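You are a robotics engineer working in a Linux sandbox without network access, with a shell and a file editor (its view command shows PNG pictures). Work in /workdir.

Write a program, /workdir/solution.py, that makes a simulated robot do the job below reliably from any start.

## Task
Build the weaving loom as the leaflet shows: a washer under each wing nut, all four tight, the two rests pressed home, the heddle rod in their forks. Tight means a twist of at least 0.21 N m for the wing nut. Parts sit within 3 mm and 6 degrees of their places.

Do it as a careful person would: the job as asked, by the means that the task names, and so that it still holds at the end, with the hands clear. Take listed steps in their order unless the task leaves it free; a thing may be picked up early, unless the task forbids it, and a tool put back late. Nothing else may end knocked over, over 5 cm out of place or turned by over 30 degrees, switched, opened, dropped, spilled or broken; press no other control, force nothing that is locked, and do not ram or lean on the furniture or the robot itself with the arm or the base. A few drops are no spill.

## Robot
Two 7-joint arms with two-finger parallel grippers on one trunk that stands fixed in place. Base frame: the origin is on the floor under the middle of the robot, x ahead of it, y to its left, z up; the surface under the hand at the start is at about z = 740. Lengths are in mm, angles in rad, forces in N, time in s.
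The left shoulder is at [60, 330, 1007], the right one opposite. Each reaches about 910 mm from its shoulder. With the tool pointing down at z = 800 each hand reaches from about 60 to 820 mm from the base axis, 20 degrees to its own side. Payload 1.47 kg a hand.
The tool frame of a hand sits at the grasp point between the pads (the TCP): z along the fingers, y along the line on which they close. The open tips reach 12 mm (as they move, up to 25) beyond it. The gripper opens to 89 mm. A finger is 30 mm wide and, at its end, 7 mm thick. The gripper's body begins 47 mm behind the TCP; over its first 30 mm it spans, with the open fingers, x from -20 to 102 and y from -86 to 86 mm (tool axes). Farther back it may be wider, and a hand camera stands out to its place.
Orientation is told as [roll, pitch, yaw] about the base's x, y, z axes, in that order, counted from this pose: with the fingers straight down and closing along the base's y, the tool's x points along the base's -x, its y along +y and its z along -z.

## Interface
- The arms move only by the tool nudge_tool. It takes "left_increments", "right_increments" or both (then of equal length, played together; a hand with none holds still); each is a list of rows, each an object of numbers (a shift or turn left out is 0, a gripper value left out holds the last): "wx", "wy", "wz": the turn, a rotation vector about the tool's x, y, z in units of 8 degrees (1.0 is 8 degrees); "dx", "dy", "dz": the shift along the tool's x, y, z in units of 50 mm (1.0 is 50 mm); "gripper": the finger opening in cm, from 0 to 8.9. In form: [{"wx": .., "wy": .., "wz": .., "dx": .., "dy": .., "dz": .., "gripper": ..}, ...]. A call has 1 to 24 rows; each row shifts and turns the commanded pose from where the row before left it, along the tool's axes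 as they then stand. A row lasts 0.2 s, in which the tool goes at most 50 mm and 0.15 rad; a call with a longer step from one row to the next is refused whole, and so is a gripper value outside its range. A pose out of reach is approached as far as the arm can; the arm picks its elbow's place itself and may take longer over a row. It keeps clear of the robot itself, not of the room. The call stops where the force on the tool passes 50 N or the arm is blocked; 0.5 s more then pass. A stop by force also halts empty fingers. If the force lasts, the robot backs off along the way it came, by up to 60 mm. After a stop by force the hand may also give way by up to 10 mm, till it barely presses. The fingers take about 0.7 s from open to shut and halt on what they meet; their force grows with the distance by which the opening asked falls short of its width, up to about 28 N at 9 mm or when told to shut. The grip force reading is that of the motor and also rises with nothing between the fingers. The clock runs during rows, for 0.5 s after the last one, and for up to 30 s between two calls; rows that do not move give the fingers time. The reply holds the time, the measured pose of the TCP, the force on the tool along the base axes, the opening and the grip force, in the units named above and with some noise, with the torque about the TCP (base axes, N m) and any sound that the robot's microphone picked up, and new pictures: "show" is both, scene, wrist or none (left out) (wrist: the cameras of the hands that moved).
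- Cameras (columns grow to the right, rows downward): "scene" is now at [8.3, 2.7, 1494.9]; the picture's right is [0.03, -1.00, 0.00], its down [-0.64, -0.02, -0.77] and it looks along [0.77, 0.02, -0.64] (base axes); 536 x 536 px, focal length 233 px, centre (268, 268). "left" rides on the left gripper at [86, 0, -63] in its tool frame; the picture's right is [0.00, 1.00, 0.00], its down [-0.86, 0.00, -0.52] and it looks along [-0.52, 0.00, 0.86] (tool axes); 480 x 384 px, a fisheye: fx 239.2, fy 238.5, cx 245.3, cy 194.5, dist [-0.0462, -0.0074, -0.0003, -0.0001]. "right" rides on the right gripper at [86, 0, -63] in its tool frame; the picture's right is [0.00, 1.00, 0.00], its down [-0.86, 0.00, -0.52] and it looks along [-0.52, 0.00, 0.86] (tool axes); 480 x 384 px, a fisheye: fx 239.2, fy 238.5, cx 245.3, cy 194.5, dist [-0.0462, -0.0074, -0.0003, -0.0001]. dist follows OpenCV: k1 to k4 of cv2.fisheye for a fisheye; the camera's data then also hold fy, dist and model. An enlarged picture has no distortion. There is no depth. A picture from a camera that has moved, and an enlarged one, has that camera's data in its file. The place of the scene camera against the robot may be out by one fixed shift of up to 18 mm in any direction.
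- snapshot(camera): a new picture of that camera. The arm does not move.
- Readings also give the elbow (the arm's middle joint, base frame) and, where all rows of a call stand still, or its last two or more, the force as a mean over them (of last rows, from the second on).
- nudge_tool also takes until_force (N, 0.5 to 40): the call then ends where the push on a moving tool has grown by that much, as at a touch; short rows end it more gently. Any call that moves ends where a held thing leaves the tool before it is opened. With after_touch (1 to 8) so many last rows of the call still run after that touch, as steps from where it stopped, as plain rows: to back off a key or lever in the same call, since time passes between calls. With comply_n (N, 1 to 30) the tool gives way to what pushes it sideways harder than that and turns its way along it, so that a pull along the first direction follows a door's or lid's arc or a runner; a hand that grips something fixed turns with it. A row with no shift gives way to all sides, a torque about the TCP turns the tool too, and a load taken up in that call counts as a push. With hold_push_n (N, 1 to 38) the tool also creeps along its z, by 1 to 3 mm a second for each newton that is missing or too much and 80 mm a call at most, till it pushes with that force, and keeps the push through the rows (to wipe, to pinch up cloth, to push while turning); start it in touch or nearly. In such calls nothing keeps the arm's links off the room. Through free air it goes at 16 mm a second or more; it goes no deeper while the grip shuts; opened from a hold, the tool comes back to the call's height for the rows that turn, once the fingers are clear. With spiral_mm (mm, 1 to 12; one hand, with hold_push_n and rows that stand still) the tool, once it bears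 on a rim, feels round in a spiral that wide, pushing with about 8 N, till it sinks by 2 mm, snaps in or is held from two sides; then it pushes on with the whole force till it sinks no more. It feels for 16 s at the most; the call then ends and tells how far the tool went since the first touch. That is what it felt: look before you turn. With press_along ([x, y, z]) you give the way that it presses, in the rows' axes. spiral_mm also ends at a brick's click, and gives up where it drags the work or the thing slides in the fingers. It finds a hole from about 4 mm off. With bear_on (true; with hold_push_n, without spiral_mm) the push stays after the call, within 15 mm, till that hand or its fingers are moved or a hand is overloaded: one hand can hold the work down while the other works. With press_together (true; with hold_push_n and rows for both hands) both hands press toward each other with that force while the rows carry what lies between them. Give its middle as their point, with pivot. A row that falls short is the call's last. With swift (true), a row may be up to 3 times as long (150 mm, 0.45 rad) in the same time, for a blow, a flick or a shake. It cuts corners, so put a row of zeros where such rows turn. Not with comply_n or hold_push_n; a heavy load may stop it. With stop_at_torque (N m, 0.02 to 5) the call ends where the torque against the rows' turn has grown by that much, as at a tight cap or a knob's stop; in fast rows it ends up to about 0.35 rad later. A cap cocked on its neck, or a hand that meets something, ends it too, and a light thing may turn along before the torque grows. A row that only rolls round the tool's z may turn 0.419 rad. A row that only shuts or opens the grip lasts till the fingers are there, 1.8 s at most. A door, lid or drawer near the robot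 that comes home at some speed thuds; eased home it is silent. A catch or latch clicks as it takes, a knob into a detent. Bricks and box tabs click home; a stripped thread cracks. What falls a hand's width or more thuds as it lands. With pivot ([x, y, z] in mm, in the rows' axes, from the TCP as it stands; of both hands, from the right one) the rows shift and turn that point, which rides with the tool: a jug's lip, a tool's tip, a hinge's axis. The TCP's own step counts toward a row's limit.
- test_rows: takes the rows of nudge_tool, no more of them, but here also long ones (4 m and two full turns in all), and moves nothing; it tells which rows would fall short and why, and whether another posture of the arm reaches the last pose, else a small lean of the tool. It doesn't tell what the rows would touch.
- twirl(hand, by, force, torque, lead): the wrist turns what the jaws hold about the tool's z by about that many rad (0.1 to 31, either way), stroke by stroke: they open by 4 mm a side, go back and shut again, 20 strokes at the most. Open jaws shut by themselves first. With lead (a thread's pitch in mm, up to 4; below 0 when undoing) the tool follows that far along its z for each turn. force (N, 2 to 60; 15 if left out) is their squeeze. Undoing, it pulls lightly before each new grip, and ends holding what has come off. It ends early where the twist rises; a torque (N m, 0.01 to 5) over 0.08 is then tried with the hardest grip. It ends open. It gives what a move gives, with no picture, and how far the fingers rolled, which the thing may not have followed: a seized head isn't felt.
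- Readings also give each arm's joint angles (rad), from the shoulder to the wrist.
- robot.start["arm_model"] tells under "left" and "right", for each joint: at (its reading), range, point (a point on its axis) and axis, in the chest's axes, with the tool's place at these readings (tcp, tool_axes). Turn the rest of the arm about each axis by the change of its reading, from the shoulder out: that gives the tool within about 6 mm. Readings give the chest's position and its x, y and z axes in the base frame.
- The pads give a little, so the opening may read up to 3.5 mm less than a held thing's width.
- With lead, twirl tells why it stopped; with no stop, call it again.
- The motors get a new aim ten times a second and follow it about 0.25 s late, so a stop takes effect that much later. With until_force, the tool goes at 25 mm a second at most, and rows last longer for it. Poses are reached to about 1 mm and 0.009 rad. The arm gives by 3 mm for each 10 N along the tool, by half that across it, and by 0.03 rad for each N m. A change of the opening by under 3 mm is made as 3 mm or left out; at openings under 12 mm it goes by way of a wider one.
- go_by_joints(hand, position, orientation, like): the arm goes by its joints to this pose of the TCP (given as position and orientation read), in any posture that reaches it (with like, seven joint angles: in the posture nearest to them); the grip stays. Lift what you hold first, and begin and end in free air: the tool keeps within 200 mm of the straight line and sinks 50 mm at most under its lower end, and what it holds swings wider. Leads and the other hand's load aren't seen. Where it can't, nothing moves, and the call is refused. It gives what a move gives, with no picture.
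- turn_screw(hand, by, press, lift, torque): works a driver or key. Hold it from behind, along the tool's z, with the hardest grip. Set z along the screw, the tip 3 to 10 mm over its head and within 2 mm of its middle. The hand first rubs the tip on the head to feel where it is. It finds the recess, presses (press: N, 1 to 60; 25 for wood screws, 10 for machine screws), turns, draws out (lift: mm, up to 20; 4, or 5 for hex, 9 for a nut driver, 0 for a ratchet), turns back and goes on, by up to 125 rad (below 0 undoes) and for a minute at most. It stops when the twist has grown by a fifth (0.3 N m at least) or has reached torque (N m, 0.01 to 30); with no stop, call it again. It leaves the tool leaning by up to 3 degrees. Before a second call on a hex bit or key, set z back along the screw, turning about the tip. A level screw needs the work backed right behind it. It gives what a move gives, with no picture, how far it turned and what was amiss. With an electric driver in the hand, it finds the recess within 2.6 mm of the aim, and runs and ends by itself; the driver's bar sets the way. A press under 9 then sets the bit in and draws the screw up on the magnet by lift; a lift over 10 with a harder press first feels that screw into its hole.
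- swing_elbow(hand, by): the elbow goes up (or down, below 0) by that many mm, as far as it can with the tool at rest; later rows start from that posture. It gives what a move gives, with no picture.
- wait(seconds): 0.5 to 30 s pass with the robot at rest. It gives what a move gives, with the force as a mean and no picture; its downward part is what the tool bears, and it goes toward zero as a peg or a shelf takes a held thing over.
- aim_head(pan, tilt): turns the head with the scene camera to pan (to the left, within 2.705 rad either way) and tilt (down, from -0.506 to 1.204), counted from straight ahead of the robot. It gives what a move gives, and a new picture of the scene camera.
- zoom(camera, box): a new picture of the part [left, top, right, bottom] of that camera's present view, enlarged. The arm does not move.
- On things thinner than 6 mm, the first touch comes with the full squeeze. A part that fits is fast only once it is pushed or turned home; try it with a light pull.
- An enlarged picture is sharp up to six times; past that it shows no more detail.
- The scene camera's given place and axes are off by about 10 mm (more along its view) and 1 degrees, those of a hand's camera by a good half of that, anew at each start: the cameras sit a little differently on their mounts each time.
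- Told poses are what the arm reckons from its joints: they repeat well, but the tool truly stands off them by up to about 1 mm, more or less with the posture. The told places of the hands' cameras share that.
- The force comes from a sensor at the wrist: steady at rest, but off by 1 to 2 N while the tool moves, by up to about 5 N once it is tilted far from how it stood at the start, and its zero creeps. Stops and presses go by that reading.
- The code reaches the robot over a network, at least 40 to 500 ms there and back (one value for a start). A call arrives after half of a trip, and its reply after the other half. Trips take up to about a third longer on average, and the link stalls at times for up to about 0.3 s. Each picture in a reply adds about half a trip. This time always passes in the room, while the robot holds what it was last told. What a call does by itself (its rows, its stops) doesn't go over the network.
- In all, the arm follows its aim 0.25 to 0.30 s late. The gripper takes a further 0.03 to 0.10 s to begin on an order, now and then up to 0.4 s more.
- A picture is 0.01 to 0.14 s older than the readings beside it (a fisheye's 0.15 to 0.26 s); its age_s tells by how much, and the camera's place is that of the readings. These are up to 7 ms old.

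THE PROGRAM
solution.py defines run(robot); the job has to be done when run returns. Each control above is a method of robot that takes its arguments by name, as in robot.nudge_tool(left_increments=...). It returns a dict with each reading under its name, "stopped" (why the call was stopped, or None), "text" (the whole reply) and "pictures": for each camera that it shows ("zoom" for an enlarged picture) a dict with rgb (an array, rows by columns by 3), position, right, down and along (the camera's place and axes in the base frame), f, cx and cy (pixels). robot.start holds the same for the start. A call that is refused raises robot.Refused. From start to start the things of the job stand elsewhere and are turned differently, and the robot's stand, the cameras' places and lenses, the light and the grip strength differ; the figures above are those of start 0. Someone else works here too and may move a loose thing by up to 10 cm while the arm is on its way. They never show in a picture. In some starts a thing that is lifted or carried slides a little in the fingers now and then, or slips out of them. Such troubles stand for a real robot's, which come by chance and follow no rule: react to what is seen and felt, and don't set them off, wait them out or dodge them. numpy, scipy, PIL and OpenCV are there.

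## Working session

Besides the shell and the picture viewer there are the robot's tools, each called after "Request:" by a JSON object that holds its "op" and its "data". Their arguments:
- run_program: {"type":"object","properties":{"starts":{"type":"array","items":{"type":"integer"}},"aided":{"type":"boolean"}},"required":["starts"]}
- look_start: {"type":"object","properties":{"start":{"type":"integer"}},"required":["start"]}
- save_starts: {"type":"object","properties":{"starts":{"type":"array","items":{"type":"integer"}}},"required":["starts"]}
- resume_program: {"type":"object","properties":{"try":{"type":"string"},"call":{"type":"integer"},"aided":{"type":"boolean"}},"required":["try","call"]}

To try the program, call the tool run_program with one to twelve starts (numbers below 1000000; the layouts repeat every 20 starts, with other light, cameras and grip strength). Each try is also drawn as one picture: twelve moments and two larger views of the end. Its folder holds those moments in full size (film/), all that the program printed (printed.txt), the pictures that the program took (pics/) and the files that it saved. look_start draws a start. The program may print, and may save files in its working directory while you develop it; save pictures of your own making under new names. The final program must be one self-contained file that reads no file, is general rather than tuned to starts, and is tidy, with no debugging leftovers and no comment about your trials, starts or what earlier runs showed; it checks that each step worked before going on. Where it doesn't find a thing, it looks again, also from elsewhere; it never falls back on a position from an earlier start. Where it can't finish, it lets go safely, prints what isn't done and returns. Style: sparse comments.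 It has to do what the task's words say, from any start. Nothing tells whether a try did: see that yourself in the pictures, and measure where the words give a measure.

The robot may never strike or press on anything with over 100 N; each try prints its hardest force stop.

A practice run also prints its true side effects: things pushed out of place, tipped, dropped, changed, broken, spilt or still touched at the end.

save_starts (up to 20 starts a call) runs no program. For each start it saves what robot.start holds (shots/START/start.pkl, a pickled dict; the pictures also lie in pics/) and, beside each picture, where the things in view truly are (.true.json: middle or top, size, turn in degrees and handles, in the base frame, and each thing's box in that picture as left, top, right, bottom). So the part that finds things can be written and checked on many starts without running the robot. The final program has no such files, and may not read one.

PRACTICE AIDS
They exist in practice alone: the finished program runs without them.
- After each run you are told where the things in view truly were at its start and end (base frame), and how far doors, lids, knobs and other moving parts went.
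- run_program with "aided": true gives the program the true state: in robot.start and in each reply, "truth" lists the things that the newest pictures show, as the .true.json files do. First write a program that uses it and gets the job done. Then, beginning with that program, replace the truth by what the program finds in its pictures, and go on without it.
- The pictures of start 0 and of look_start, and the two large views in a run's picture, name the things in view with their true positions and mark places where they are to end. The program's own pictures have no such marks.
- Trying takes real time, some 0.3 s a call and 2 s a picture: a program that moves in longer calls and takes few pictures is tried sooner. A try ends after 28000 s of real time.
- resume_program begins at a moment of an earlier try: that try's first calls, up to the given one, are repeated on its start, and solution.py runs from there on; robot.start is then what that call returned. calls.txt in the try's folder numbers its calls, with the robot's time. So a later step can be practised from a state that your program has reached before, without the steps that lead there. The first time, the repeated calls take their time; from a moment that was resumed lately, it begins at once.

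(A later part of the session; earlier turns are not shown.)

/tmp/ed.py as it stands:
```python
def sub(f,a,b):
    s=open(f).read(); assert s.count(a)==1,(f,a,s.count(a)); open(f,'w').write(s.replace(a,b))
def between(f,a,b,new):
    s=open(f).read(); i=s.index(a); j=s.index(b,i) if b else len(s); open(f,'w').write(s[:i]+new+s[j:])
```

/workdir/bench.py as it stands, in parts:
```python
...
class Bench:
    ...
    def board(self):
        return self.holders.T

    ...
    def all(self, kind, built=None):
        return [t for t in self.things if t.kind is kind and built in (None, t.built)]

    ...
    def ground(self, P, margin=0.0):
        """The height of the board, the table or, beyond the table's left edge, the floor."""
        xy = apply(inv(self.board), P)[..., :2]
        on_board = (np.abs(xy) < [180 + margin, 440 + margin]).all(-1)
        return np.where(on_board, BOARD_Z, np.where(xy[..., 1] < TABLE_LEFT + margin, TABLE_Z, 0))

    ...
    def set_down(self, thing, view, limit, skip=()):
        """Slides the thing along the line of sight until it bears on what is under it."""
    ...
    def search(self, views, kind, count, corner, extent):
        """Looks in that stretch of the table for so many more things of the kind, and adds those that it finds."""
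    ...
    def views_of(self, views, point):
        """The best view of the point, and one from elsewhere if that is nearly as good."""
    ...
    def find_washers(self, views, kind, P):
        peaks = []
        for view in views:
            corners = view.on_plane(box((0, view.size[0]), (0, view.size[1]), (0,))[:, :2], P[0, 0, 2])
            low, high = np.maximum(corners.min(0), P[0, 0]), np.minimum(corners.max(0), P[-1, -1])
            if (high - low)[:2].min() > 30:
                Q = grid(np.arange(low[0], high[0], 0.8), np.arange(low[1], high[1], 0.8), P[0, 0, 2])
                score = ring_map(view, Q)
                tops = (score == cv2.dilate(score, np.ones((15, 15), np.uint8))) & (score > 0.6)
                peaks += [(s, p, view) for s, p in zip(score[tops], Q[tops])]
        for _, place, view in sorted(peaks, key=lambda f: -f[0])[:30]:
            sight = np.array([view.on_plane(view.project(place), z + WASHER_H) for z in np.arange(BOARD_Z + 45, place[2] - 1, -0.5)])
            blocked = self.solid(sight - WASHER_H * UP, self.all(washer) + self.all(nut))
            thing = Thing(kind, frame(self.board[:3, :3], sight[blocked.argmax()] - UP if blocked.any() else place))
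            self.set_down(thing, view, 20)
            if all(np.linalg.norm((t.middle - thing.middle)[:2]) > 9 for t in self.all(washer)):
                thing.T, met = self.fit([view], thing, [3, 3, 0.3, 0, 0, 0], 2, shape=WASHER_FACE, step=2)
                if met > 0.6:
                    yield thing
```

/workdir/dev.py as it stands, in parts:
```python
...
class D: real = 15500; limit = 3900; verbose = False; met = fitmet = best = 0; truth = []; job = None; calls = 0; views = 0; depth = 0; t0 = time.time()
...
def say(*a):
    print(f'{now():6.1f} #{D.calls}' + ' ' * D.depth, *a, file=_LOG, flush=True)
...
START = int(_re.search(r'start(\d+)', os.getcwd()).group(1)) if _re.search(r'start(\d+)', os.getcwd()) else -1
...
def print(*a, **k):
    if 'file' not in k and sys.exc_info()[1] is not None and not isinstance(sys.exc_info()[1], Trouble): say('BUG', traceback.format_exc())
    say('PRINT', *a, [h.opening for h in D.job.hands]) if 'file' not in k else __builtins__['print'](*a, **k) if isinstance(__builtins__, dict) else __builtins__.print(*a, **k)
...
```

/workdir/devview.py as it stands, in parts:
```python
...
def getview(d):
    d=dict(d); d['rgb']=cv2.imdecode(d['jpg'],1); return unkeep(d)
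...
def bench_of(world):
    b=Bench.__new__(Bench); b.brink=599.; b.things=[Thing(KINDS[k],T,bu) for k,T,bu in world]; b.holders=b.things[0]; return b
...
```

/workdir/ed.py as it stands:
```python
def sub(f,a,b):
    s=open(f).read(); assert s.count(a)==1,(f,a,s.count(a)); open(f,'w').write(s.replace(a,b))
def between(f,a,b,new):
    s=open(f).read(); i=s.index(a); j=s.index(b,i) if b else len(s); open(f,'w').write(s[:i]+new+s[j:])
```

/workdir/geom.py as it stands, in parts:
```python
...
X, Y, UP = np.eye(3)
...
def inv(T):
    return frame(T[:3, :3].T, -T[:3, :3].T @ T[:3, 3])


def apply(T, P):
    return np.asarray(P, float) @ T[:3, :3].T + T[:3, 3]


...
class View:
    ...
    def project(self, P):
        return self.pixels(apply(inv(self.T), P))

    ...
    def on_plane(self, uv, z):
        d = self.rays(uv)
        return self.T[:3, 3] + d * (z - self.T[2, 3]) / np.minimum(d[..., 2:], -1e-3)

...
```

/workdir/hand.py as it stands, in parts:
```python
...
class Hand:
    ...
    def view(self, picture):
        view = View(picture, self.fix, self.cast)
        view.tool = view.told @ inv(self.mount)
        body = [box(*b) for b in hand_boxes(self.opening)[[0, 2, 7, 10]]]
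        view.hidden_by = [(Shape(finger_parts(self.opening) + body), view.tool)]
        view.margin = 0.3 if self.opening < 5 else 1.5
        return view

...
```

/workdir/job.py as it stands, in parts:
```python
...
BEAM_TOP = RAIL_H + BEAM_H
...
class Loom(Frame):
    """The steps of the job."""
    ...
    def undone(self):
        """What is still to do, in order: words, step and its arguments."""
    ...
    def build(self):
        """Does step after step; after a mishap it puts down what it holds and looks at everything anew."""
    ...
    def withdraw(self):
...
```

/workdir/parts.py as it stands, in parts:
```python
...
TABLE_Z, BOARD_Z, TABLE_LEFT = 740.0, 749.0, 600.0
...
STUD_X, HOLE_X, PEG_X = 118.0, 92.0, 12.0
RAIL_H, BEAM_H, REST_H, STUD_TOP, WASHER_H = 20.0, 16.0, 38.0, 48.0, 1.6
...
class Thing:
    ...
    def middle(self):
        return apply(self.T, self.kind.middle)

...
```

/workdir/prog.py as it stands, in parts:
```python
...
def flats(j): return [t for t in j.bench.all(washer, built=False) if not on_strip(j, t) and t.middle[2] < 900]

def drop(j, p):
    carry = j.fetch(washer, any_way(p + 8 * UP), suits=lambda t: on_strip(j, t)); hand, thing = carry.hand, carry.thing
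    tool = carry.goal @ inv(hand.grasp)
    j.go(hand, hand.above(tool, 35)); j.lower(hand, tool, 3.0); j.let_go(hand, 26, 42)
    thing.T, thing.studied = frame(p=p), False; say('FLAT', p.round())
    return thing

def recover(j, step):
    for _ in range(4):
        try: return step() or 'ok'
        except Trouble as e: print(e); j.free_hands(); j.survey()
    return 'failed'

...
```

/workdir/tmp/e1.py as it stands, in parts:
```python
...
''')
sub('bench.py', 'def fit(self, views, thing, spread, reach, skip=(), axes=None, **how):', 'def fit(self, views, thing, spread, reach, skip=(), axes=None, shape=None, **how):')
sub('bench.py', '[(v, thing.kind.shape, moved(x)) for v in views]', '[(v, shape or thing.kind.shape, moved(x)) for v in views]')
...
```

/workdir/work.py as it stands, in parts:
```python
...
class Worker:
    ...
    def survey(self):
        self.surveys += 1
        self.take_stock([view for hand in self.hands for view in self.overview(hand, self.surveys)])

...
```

```bash
cd /workdir && sed -n '/^ 730.0/,$p' runs/035_start964/dev.log | grep -v "wing nut\|heddle\|<rail\|<beam\|gauge" | cut -c1-190 | head -50; grep -A12 "draw_by_nut" runs/035_start301/dev.log | cut -c1-250 | head -16; grep -A9 "draw_by_nut" runs/035_start312/dev.log | grep -v gauge | cut -c1-250 | head -30
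```

```text
 730.0 #428 FLAT [670.  88. 785.]
 730.0 #428 SCENE 1 0 -12.5 ok
 730.0 #428 survey
 749.5 #453  locate v109 [ 0.4 -1.3 -0.1 -1.3]
 749.5 #453  refit v109 [-0.4  0.5  0. ] -0.0 met 0.90
 776.8 #465  refit v127 [0.4 1.1 0. ] 0.1 met 0.80
 776.8 #465  audit [] built 5 [[0.5, 2.3], [-0.4, 2.3]]
 776.8 #465  stock board [638.32 170.13 749.     0.    -0.    -0.13] [ 0.84 -5.02  6.46  0.3  -0.57  0.3 ] [ 1.52  4.86  3.6   0.15 -1.29  0.08]
 776.8 #465      <rest [ 637.6 -295.3  748.9] yaw 9.6 tilt 71.0> False
 776.8 #465      <rest [ 568.4 -149.9  759.1] yaw -21.3 tilt 88.1> False
 776.8 #465 FLATS [  89. -101.   44.]
 776.8 #465 STEP put_washer 1 r3863
 776.8 #465 first_carry .. .. .. -> (None True) 8.9s
 803.3 #468 flat v131 [669.5  89.4 786. ] d [ 2.1 -4.1 -6.9] edge 18.7 board [0. 0.] met 1.00
 803.3 #468 edge_out <washer [669.5  89.4 785.2] yaw -0.1 tilt 0.0>
 815.0 #475    ! nudge_tool stopped in row 8 (left hand): the force on the tool changed by as much as was asked; the commanded pose now lies on the row's line, as far along as the tool got |
 815.0 #475  lower 0.01 miss [0.14 0.86] F [-0.2  0.7  1. ] w 0.0
 823.7 #480  rub l [670.   96.8 811.5] [0.1 1.1 0. ] [-0.4, 1.1, 1.3]z-7.6 [-0.4, 1.2, 10.0]z-8.2 [-0.1, 0.6, 11.4]z-8.2 [-0.1, 0.0, 12.2]z-8.2 [-0.2, 0.2, 0.4]z-0.7 went [-0.7  0.7 -0.7]
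 827.5 #483  flat v132 [668.9  91.  786. ] d [0. 0. 0.] edge 0.8 board [0. 0.] met 0.00
 827.5 #483 PRINT a washer is not where it was [42.0, 88.7]
 829.5 #484 survey
 846.5 #508  locate v133 [-0.3 -2.6 -0.1  3.9]
 846.5 #508  refit v133 [-0.1 -0.2  0. ] -0.3 met 0.92
 874.0 #520  refit v151 [0.3 1.4 0. ] 0.0 met 0.89
 874.0 #520  audit [] built 5 [[-0.1, 4.8], [0.5, 4.8]]
 874.0 #520  stock board [638.32 170.13 749.     0.    -0.    -0.13] [ 0.84 -5.02  6.46  0.3  -0.57  0.3 ] [ 1.52  4.86  3.6   0.15 -1.29  0.08]
 874.0 #520      <rest [ 637.7 -295.6  748.8] yaw 9.5 tilt 71.0> False
 874.0 #520      <rest [ 568.4 -150.2  758.6] yaw -21.1 tilt 91.0> False
 874.0 #520 STEP put_washer 1 r4179
 874.0 #520 first_carry .. .. .. -> (<[639. -75. 757.] left c0.9 w18+14 p0/r-0->p-0 [669.  73. 792.]> True) 3.8s
 891.6 #523 inspect v155 l <washer [640.6 -74.6 757.7] yaw -0.1 tilt 0.0> d [1.1 0.5 1.6 0.  0.1 0. ] met 1.00
 891.6 #523 clasp <[641. -75. 758.] left c0.6 w18+14 p0/r-0->p0 [669.  73. 792.]>
 897.9 #526  lower 0.12 miss [-0.66  0.16] F [ 0.2  0.3 -0.4] w 32.0
 899.2 #527  grip 9.1 18.0
 901.5 #529 regard v156 l w 18.0 [ 0.2 -0.1 22.9] yaw -0.0 tilt 179.7 d [-0.4  0.1  0.1  0.4 -0.2 -0. ] met 1.00
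 911.7 #536 refit v157 [-0.1 -0.4  0. ] -0.2 met 0.87
 911.7 #537 regard v159 l w 18.0 [-0.  -0.2 23. ] yaw 1.4 tilt 179.8 d [-0.2  0.  -0.2 -0.   0.3 -2.5] met 0.96
 921.9 #543   ! nudge_tool stopped in row 2 (left hand): the force on the tool changed by as much as was asked; the commanded pose now lies on the row's line, as far along as the tool got | 
 921.9 #543 lower 6.85 miss [ 0.29 -0.34] F [0.2 0.5 0.3] w 18.0
 927.3 #545 lower -0.45 miss [-0.51  0.26] F [ 0.4  0.5 -0.2] w 18.0
 930.7 #548 RESULT 1 0 -12.5 ok
 930.7 #548 first_carry .. .. .. -> (<[700. -75. 757.] left c2.3 w18+14 p-22/r0->p-22 [485. 328. 793.]> True) 3.0s
 941.1 #552 inspect v161 l <washer [699.4 -73.1 756.8] yaw -0.1 tilt 0.0> d [-0.2  2.1  0.7  0.  -0.   0. ] met 1.00
 941.1 #552 clasp <[699. -73. 758.] left c3.0 w18+6 p-22/r0->p-22 [485. 328. 793.]>
 946.9 #554  lower 0.25 miss [-0.16  0.32] F [-0.3  0.2 -0.6] w 23.1
 948.2 #555  grip 9.1 18.0
 950.5 #557 regard v162 l w 18.0 [12.1  0.  22.5] yaw -179.2 tilt 158.0 d [ 0.3  0.   0.5  0.2  0.2 -1.2] met 0.97
 960.8 #561 lower -3.10 miss [ 0.89 -0.16] F [ 0.6  0.4 -0.2] w 18.0
 964.5 #563 FLAT [485. 328. 785.]
 964.5 #563 SCENE 2 13 3 ok
 730.1 #468 draw_by_nut
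 740.8 #474  refit v137 [0. 0. 0.] -0.1 met 0.86
 740.8 #474  gauge v137 wing nut 0 met 0.61 [0.1 0.  0.2]
 752.7 #481  lower 0.76 miss [-0.16 -0.13] F [0.7 0.  0.4] w 41.9
 754.0 #482  grip 0 2.8
 760.6 #486  wring l [676. 317. 822.] [0.3, 0.1, 21.4, 0.02] +-0.50 [0.4, -0.7, 25.1, -0.04] end [ 0.3 -1.7  0.5] [ 0.2 -0.2 -0.2]
 769.0 #492 STEP check r3834
 782.8 #503 refit v139 [-0.2 -1.3  0. ] 0.5 met 0.83
 782.8 #503 gauge v139 washer 3 met 1.00 [-0.2 -0.1  0.3]
 782.8 #503 gauge v139 washer 1 met 1.00 [-0.2  0.2  0.3]
 782.8 #503 gauge v139 washer 2 met 1.00 [-0.1 -0.1  0.4]
 782.8 #503 gauge v139 wing nut 0 met 0.49 [ 0.1 -0.1 -0.5]
 782.8 #503 audit [] built 9 [[1.5, 1.6], [1.4, 1.6]]
 599.1 #430 draw_by_nut
 608.7 #436  refit v117 [-0.8  0.2  0. ] -0.2 met 0.70
 619.2 #443  lower -0.23 miss [-0.67 -0.59] F [-0.2  0.2  0.3] w 42.2
 620.4 #444  grip 0 2.7
 626.5 #448  wring l [680. 218. 820.] [-1.3, 0.9, 23.8, 0.02] +-0.50 [-0.4, -0.4, 25.1, -0.06] end [ 0.2 -0.2  0.3] [ 0.5  0.1 -0.1]
 636.7 #456 STEP check r3391
 648.6 #467 refit v119 [ 1.3 -1.   0. ] 0.1 met 0.83
--
 648.6 #467 draw_by_nut
 657.5 #473  refit v123 [-0.8 -0.2  0. ] -0.3 met 0.61
 666.1 #477  lower -0.56 miss [0.37 0.44] F [-0.1  0.4  0.2] w 42.2
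 667.3 #478  grip 0 2.7
 673.4 #482  wring l [681. 222. 820.] [0.5, 0.4, 22.1, 0.03] +-0.50 [-0.3, 0.9, 25.9, -0.04] end [-0.1  0.3  2.6] [0.5 0.  0.1]
 683.9 #490 STEP check r3707
 695.9 #501 refit v125 [2.  2.1 0. ] -0.3 met 0.82
--
 695.9 #501 draw_by_nut
 706.0 #507  refit v129 [-0.6 -0.3 -0. ] -0.5 met 0.86
 716.9 #514  lower 0.59 miss [-0.01 -0.72] F [-0.1  0.6  0.4] w 42.6
 718.1 #515  grip 0 2.7
 724.2 #519  wring l [682. 217. 821.] [-1.1, 0.7, 23.7, -0.03] +-0.50 [-1.0, 0.6, 25.5, -0.05] end [ 0.9 -0.3  0.5] [-0.1  0.4 -0.2]
 731.4 #524 STEP check r3928
 743.1 #535 refit v131 [ 1.1 -0.7  0. ] 0.9 met 0.84
```

```bash
cd /workdir && python3 - <<'EOF'
from ed import *
sub('bench.py', '''            self.set_down(thing, view, 20)
''', '''            self.set_down(thing, view, 20)
            if thing.middle[2] < BOARD_Z + 3 and self.ground(thing.middle, 2) == TABLE_Z:
                thing.T[:3, 3] = view.on_plane(view.project(place), TABLE_Z + WASHER_H) - WASHER_H * UP
''')
EOF
cat > t_963.py <<'EOF'
from devview import *
run='runs/035_start963'; V,W=views_of(run)
for a in (204,227,250,277):
    views=[getview(V[i]) for i in range(a,a+18)]
    w=[x for x in W if x['id']>=a+22 and x['why']=='stock'][0]; b=bench_of(w['world']); b.things=[t for t in b.things if t.built or t.kind is not washer]
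    print(a,[t.middle.round(1) for t in b.search(views,washer,1,b.board[:2,3]-[420,560],(600,1170))], b.board[:2,3].round())
for i in (226,249,272):
    v=getview(V[i]); b=bench_of(V[i]['world']); t=b.all(washer,False)[0]; b.things.remove(t)
    print(i,[t.middle.round(1) for t in b.search([v],washer,1,t.middle[:2]-35,(70,70))])
EOF
timeout 200 python3 t_963.py; python3 devview.py 035_start963 "[202,203,226]" 3 400 x
```

```text
204 [array([498. , 376.8, 740.8])] [688. 171.]
227 [array([498.3, 376.8, 740.8])] [688. 171.]
250 [array([498.1, 377.3, 740.8])] [688. 171.]
277 [array([498. , 376.7, 740.8])] [688. 171.]
226 []
249 []
272 []
```

View /workdir/tmp/v.png

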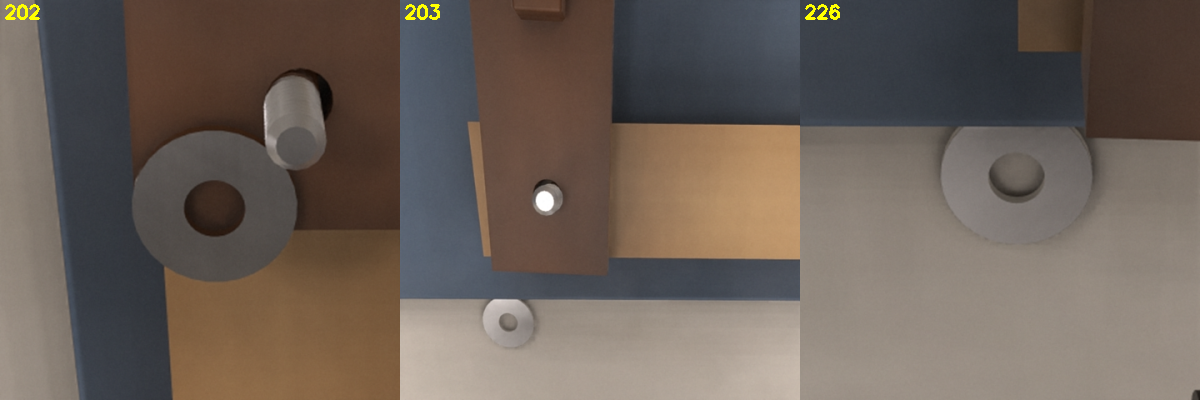

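```bash
cd /workdir && cat > t_963b.py <<'EOF'
from devview import *
run='runs/035_start963'; V,W=views_of(run)
v=getview(V[203]); b=bench_of(V[226]['world']); t=b.all(washer,False)[0]; b.things.remove(t)
print([t.middle.round(1) for t in b.search([v],washer,1,t.middle[:2]-35,(70,70))])
EOF
timeout 100 python3 t_963b.py
python3 - <<'EOF'
from ed import *
between('prog.py', "LOBES = ", "_call1 = Hand.call", '''SCENES = [['front', 60], ['front', -100], ['front', 118], ['front', -30], ['rail', 0], ['rail', 1], ['beam', 0], ['beam', 1]]

def main(robot):
    mode = int(os.environ.get('W', START)); D.real = 3100; D.until = 0
    j = Loom(robot); real = 'Fake' not in str(getattr(robot, 'robot', robot))
    if mode < 960:
        if mode >= 0: D.stop = 'screw on wing nut 2'
        j.build(); j.withdraw()
        return sys.stdout.write('left: ' + ', '.join(w for w, *_ in j.undone())[:200])
    D.stop = 'put on washer'; j.build(); D.stop = 'screw on'
    where, k = SCENES[mode % 8]
    if where == 'front':
        y = apply(inv(j.bench.board), j.site[:3, 3])[1] + k; p = apply(j.bench.board, [-193 - 4 * (mode % 2), y, -3])
    elif where == 'rail': p = apply(j.site, [(HOLE_X - 3, -HOLE_X)[k], (-88, 85)[k], RAIL_H])
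    else: p = apply(j.site, [(-78, 101)[k], (STUD_X + 3, -STUD_X + 8)[k], BEAM_TOP])
    say('SCENE', where, k, recover(j, lambda: drop(j, p) and None))
    if real: j.survey()
    else:
        for t in flats(j): t.T[2, 3] = TABLE_Z if where == 'front' else t.T[2, 3]
    say('FLATS', *[apply(inv(j.site), t.middle).round() for t in flats(j)])
    fetch = j.fetch
    j.fetch = lambda kind, goals, **k: fetch(kind, goals, suits=lambda t: not flats(j) or t in flats(j)) if kind is washer else fetch(kind, goals, **k)
    j.build(); sys.stdout.write('left: ' + ', '.join(w for w, *_ in j.undone())[:200])

''')
EOF
./mk.sh; (for w in "968 8" "969 9" "972 12" "974 14"; do set -- $w; W=$1 timeout 100 python3 dry.py "[$2]"; done & for w in "970 10" "971 11" "973 13" "975 15"; do set -- $w; W=$1 timeout 100 python3 dry.py "[$2]"; done; wait); echo; for n in 8 9 10 11 12 13 14 15; do echo "== $n"; grep -E "SCENE|FLATS|rub|PRINT|w16|BUG" tmp/dry/$n.log | cut -c1-75 | head -9; done
```

```text
[array([498.2, 377.1, 740.8])]
left: 
10: t 448 cpu 42 jumps 27 clasp:10left: 
8: t 463 cpu 48 jumps 30 clasp:10left: 
11: t 506 cpu 60 jumps 31 clasp:10 ARM NEAR:1left: 
9: t 518 cpu 66 jumps 32 clasp:10 ARM NEAR:1left: 
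13: t 381 cpu 28 jumps 28 clasp:10left: 
12: t 390 cpu 30 jumps 29 clasp:10left: 
15: t 358 cpu 25 jumps 27 clasp:9left: 
14: t 366 cpu 33 jumps 31 clasp:10
== 8
 163.0 #0 SCENE front 60 ok
 163.0 #0 FLATS [-138.   60.   -8.]
 209.0 #0  rub l [439.5 111.4 763.8] [  0. 200.   0.] [0.0, 0.0, 0.0]z-4.0 
 243.6 #0  rub l [439.5 311.4 763.8] [  0. 200.   0.] [0.0, 0.0, 0.0]z-3.0 
 270.0 #0  rub l [446.  511.4 763.8] [ 0. 99.  0.] [0.0, 0.0, 0.0]z-3.8 [0.
 289.4 #0  rub l [446.  610.4 763.8] [0.  8.3 0. ] [0.0, 0.0, 0.0]z-4.8 [0.
 295.2 #0  clasp <[446. 619. 741.] left c6.3 w16+16 p0/r0->p0 [ 519. -225. 
 305.8 #0  put <[446. 619. 786.] left c6.3 w16+16 p0/r0->p0 [ 519. -225.  7
== 9
 162.0 #0 SCENE front -100 ok
 162.0 #0 FLATS [-129. -100.   -8.]
 208.4 #0  rub r [484.  -52.5 763.8] [  0. 200.   0.] [0.0, 0.0, 0.0]z-5.4 
 254.5 #0  rub l [484.  147.5 763.8] [  0. 200.   0.] [0.0, 0.0, 0.0]z-4.5 
 294.7 #0  rub l [492.  347.5 763.8] [  0. 200.   0.] [0.0, 0.0, 0.0]z-3.9 
 323.9 #0  rub l [492.  547.5 763.8] [  0. 111.   0.] [0.0, 0.0, 0.0]z-4.9 
 343.7 #0  rub l [492.  658.5 763.8] [ 0.  10.3  0. ] [0.0, 0.0, 0.0]z-6.2 
 349.5 #0  clasp <[492. 669. 741.] left c6.1 w16+16 p0/r0->p0 [ 569. -175. 
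 360.1 #0  put <[492. 669. 786.] left c6.1 w16+16 p0/r0->p0 [ 569. -175.  7
== 10
 151.9 #0 SCENE front 118 ok
 151.9 #0 FLATS [-138.  118.   -8.]
 193.3 #0  rub l [489.5 346.5 763.8] [  0. 200.   0.] [0.0, 0.0, 0.0]z-3.9 
 231.5 #0  rub l [489.5 546.5 763.8] [  0. 200.   0.] [0.0, 0.0, 0.0]z-4.9 
 251.7 #0  rub l [496.  746.5 763.8] [ 0.  11.6  0. ] [0.0, 0.0, 0.0]z-7.7 
 272.1 #0  rub l [496.  758.1 763.8] [ 0.  10.7  0. ] [0.0, 0.0, 0.0]z-7.9 
 277.9 #0  clasp <[496. 769. 741.] left c6.0 w16+16 p0/r0->p0 [569. -75. 75
 288.5 #0  put <[496. 769. 786.] left c6.0 w16+16 p0/r0->p0 [569. -75. 757.
== 11
 160.0 #0 SCENE front -30 ok
 160.0 #0 FLATS [-129.  -30.   -8.]
 208.0 #0  rub r [484.   17.1 763.8] [  0. 200.   0.] [0.0, 0.0, 0.0]z-6.3 
 253.6 #0  rub l [492.  217.1 763.8] [  0. 200.   0.] [0.0, 0.0, 0.0]z-4.2 
 289.8 #0  rub l [492.  417.1 763.8] [  0. 200.   0.] [0.0, 0.0, 0.0]z-4.1 
 312.8 #0  rub l [492.  617.1 763.8] [ 0. 42.  0.] [0.0, 0.0, 0.0]z-5.7 [0.
 332.4 #0  rub l [492.  659.1 763.8] [0.  9.7 0. ] [0.0, 0.0, 0.0]z-6.2 [0.
 338.2 #0  clasp <[492. 669. 741.] left c6.1 w16+16 p0/r0->p0 [ 569. -175. 
 348.8 #0  put <[492. 669. 786.] left c6.1 w16+16 p0/r0->p0 [ 569. -175.  7
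== 12
 165.9 #0 SCENE rail 0 ok
 165.9 #0 FLATS [ 89. -88.  21.]
 194.0 #0  rub l [673.1  18.5 792.8] [ 0. 25.  0.] [0.0, 0.0, 0.0]z-10.0 [0
 219.9 #0  rub l [673.1  35.5 792.8] [-11.7   0.    0. ] [0.0, 0.0, 0.0]z-9
 225.7 #0  clasp <[661.  36. 769.] left c5.8 w16+16 p0/r0->p0 [ 519. -175. 
 236.3 #0  put <[661.  36. 814.] left c5.8 w16+16 p0/r0->p0 [ 519. -175.  7
== 13
 156.2 #0 SCENE rail 1 ok
 156.2 #0 FLATS [-92.  85.  21.]
 181.1 #0  rub l [492.1 285.  792.8] [  0. -25.   0.] [0.0, 0.0, 0.0]z-4.0 
 204.1 #0  rub l [492.1 260.  792.8] [14.7  0.   0. ] [0.0, 0.0, 0.0]z-4.0 
 216.3 #0  clasp <[507. 260. 769.] left c6.5 w16+16 p0/r0->p0 [519. -75. 75
 226.9 #0  put <[507. 260. 814.] left c6.5 w16+16 p0/r0->p0 [519. -75. 757.
== 14
 176.5 #0 SCENE beam 0 ok
 176.5 #0 FLATS [-78. 121.  37.]
 201.5 #0  rub r [512.6 117.8 808.8] [ -0.4 -11.7   0. ] [0.0, 0.0, 0.0]z-8
 207.3 #0  clasp <[506. 106. 785.] right c5.8 w16+16 p0/r0->p0 [ 519. -275.
 217.9 #0  put <[506. 106. 830.] right c5.8 w16+16 p0/r0->p0 [ 519. -275.  
== 15
 165.5 #0 SCENE beam 1 ok
 165.5 #0 FLATS [ 101. -110.   37.]
 190.0 #0  rub l [688.8  95.2 808.8] [15.5 -7.   0. ] [0.0, 0.0, 0.0]z-9.5 
 213.4 #0  rub l [700.6  80.1 808.8] [7. 0. 0.] [0.0, 0.0, 0.0]z-10.0 [0.0,
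```

```bash
cd /workdir && grep -B4 -A2 "ARM NEAR" tmp/dry/9.log tmp/dry/11.log | cut -c1-150; mkdir -p bak_r4 && cp geom.py parts.py see.py bench.py hand.py plan.py work.py job.py bak_r4/ && ./mk.sh
```

```text
tmp/dry/9.log- 162.0 #0 first_carry .. .. .. -> (None True) 8.6s
tmp/dry/9.log- 167.1 #0 flat [492.  -52.5 740.8]
tmp/dry/9.log- 167.1 #0 edge_out <washer [492.  -52.5 740. ] yaw 0.0 tilt 0.0>
tmp/dry/9.log- 180.2 #0  lower -2.50 miss [0.   0.01] F [0. 0. 0.] w 0.0
tmp/dry/9.log: 200.6 #0  ARM NEAR 2
tmp/dry/9.log- 208.4 #0  rub r [484.  -52.5 763.8] [  0. 200.   0.] [0.0, 0.0, 0.0]z-5.4 [0.0, 0.0, 0.0]z-10.8 [0.0, 0.0, 0.0]z-16.1 [0.0, 0.0, 0.0]z-
tmp/dry/9.log- 212.2 #0  flat [492.  147.5 740.8]
--
tmp/dry/11.log- 160.0 #0 first_carry .. .. .. -> (None True) 8.9s
tmp/dry/11.log- 165.2 #0 flat [492.   17.1 740.8]
tmp/dry/11.log- 165.2 #0 edge_out <washer [492.   17.1 740. ] yaw 0.0 tilt 0.0>
tmp/dry/11.log- 178.2 #0  lower -2.50 miss [0.   0.01] F [0. 0. 0.] w 0.0
tmp/dry/11.log: 196.0 #0  ARM NEAR 1
tmp/dry/11.log- 208.0 #0  rub r [484.   17.1 763.8] [  0. 200.   0.] [0.0, 0.0, 0.0]z-6.3 [0.0, 0.0, 0.0]z-12.6 [0.0, 0.0, 0.0]z-18.8 [0.0, 0.0, 0.0]z
tmp/dry/11.log- 211.8 #0  flat [492.  217.1 740.8]
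```

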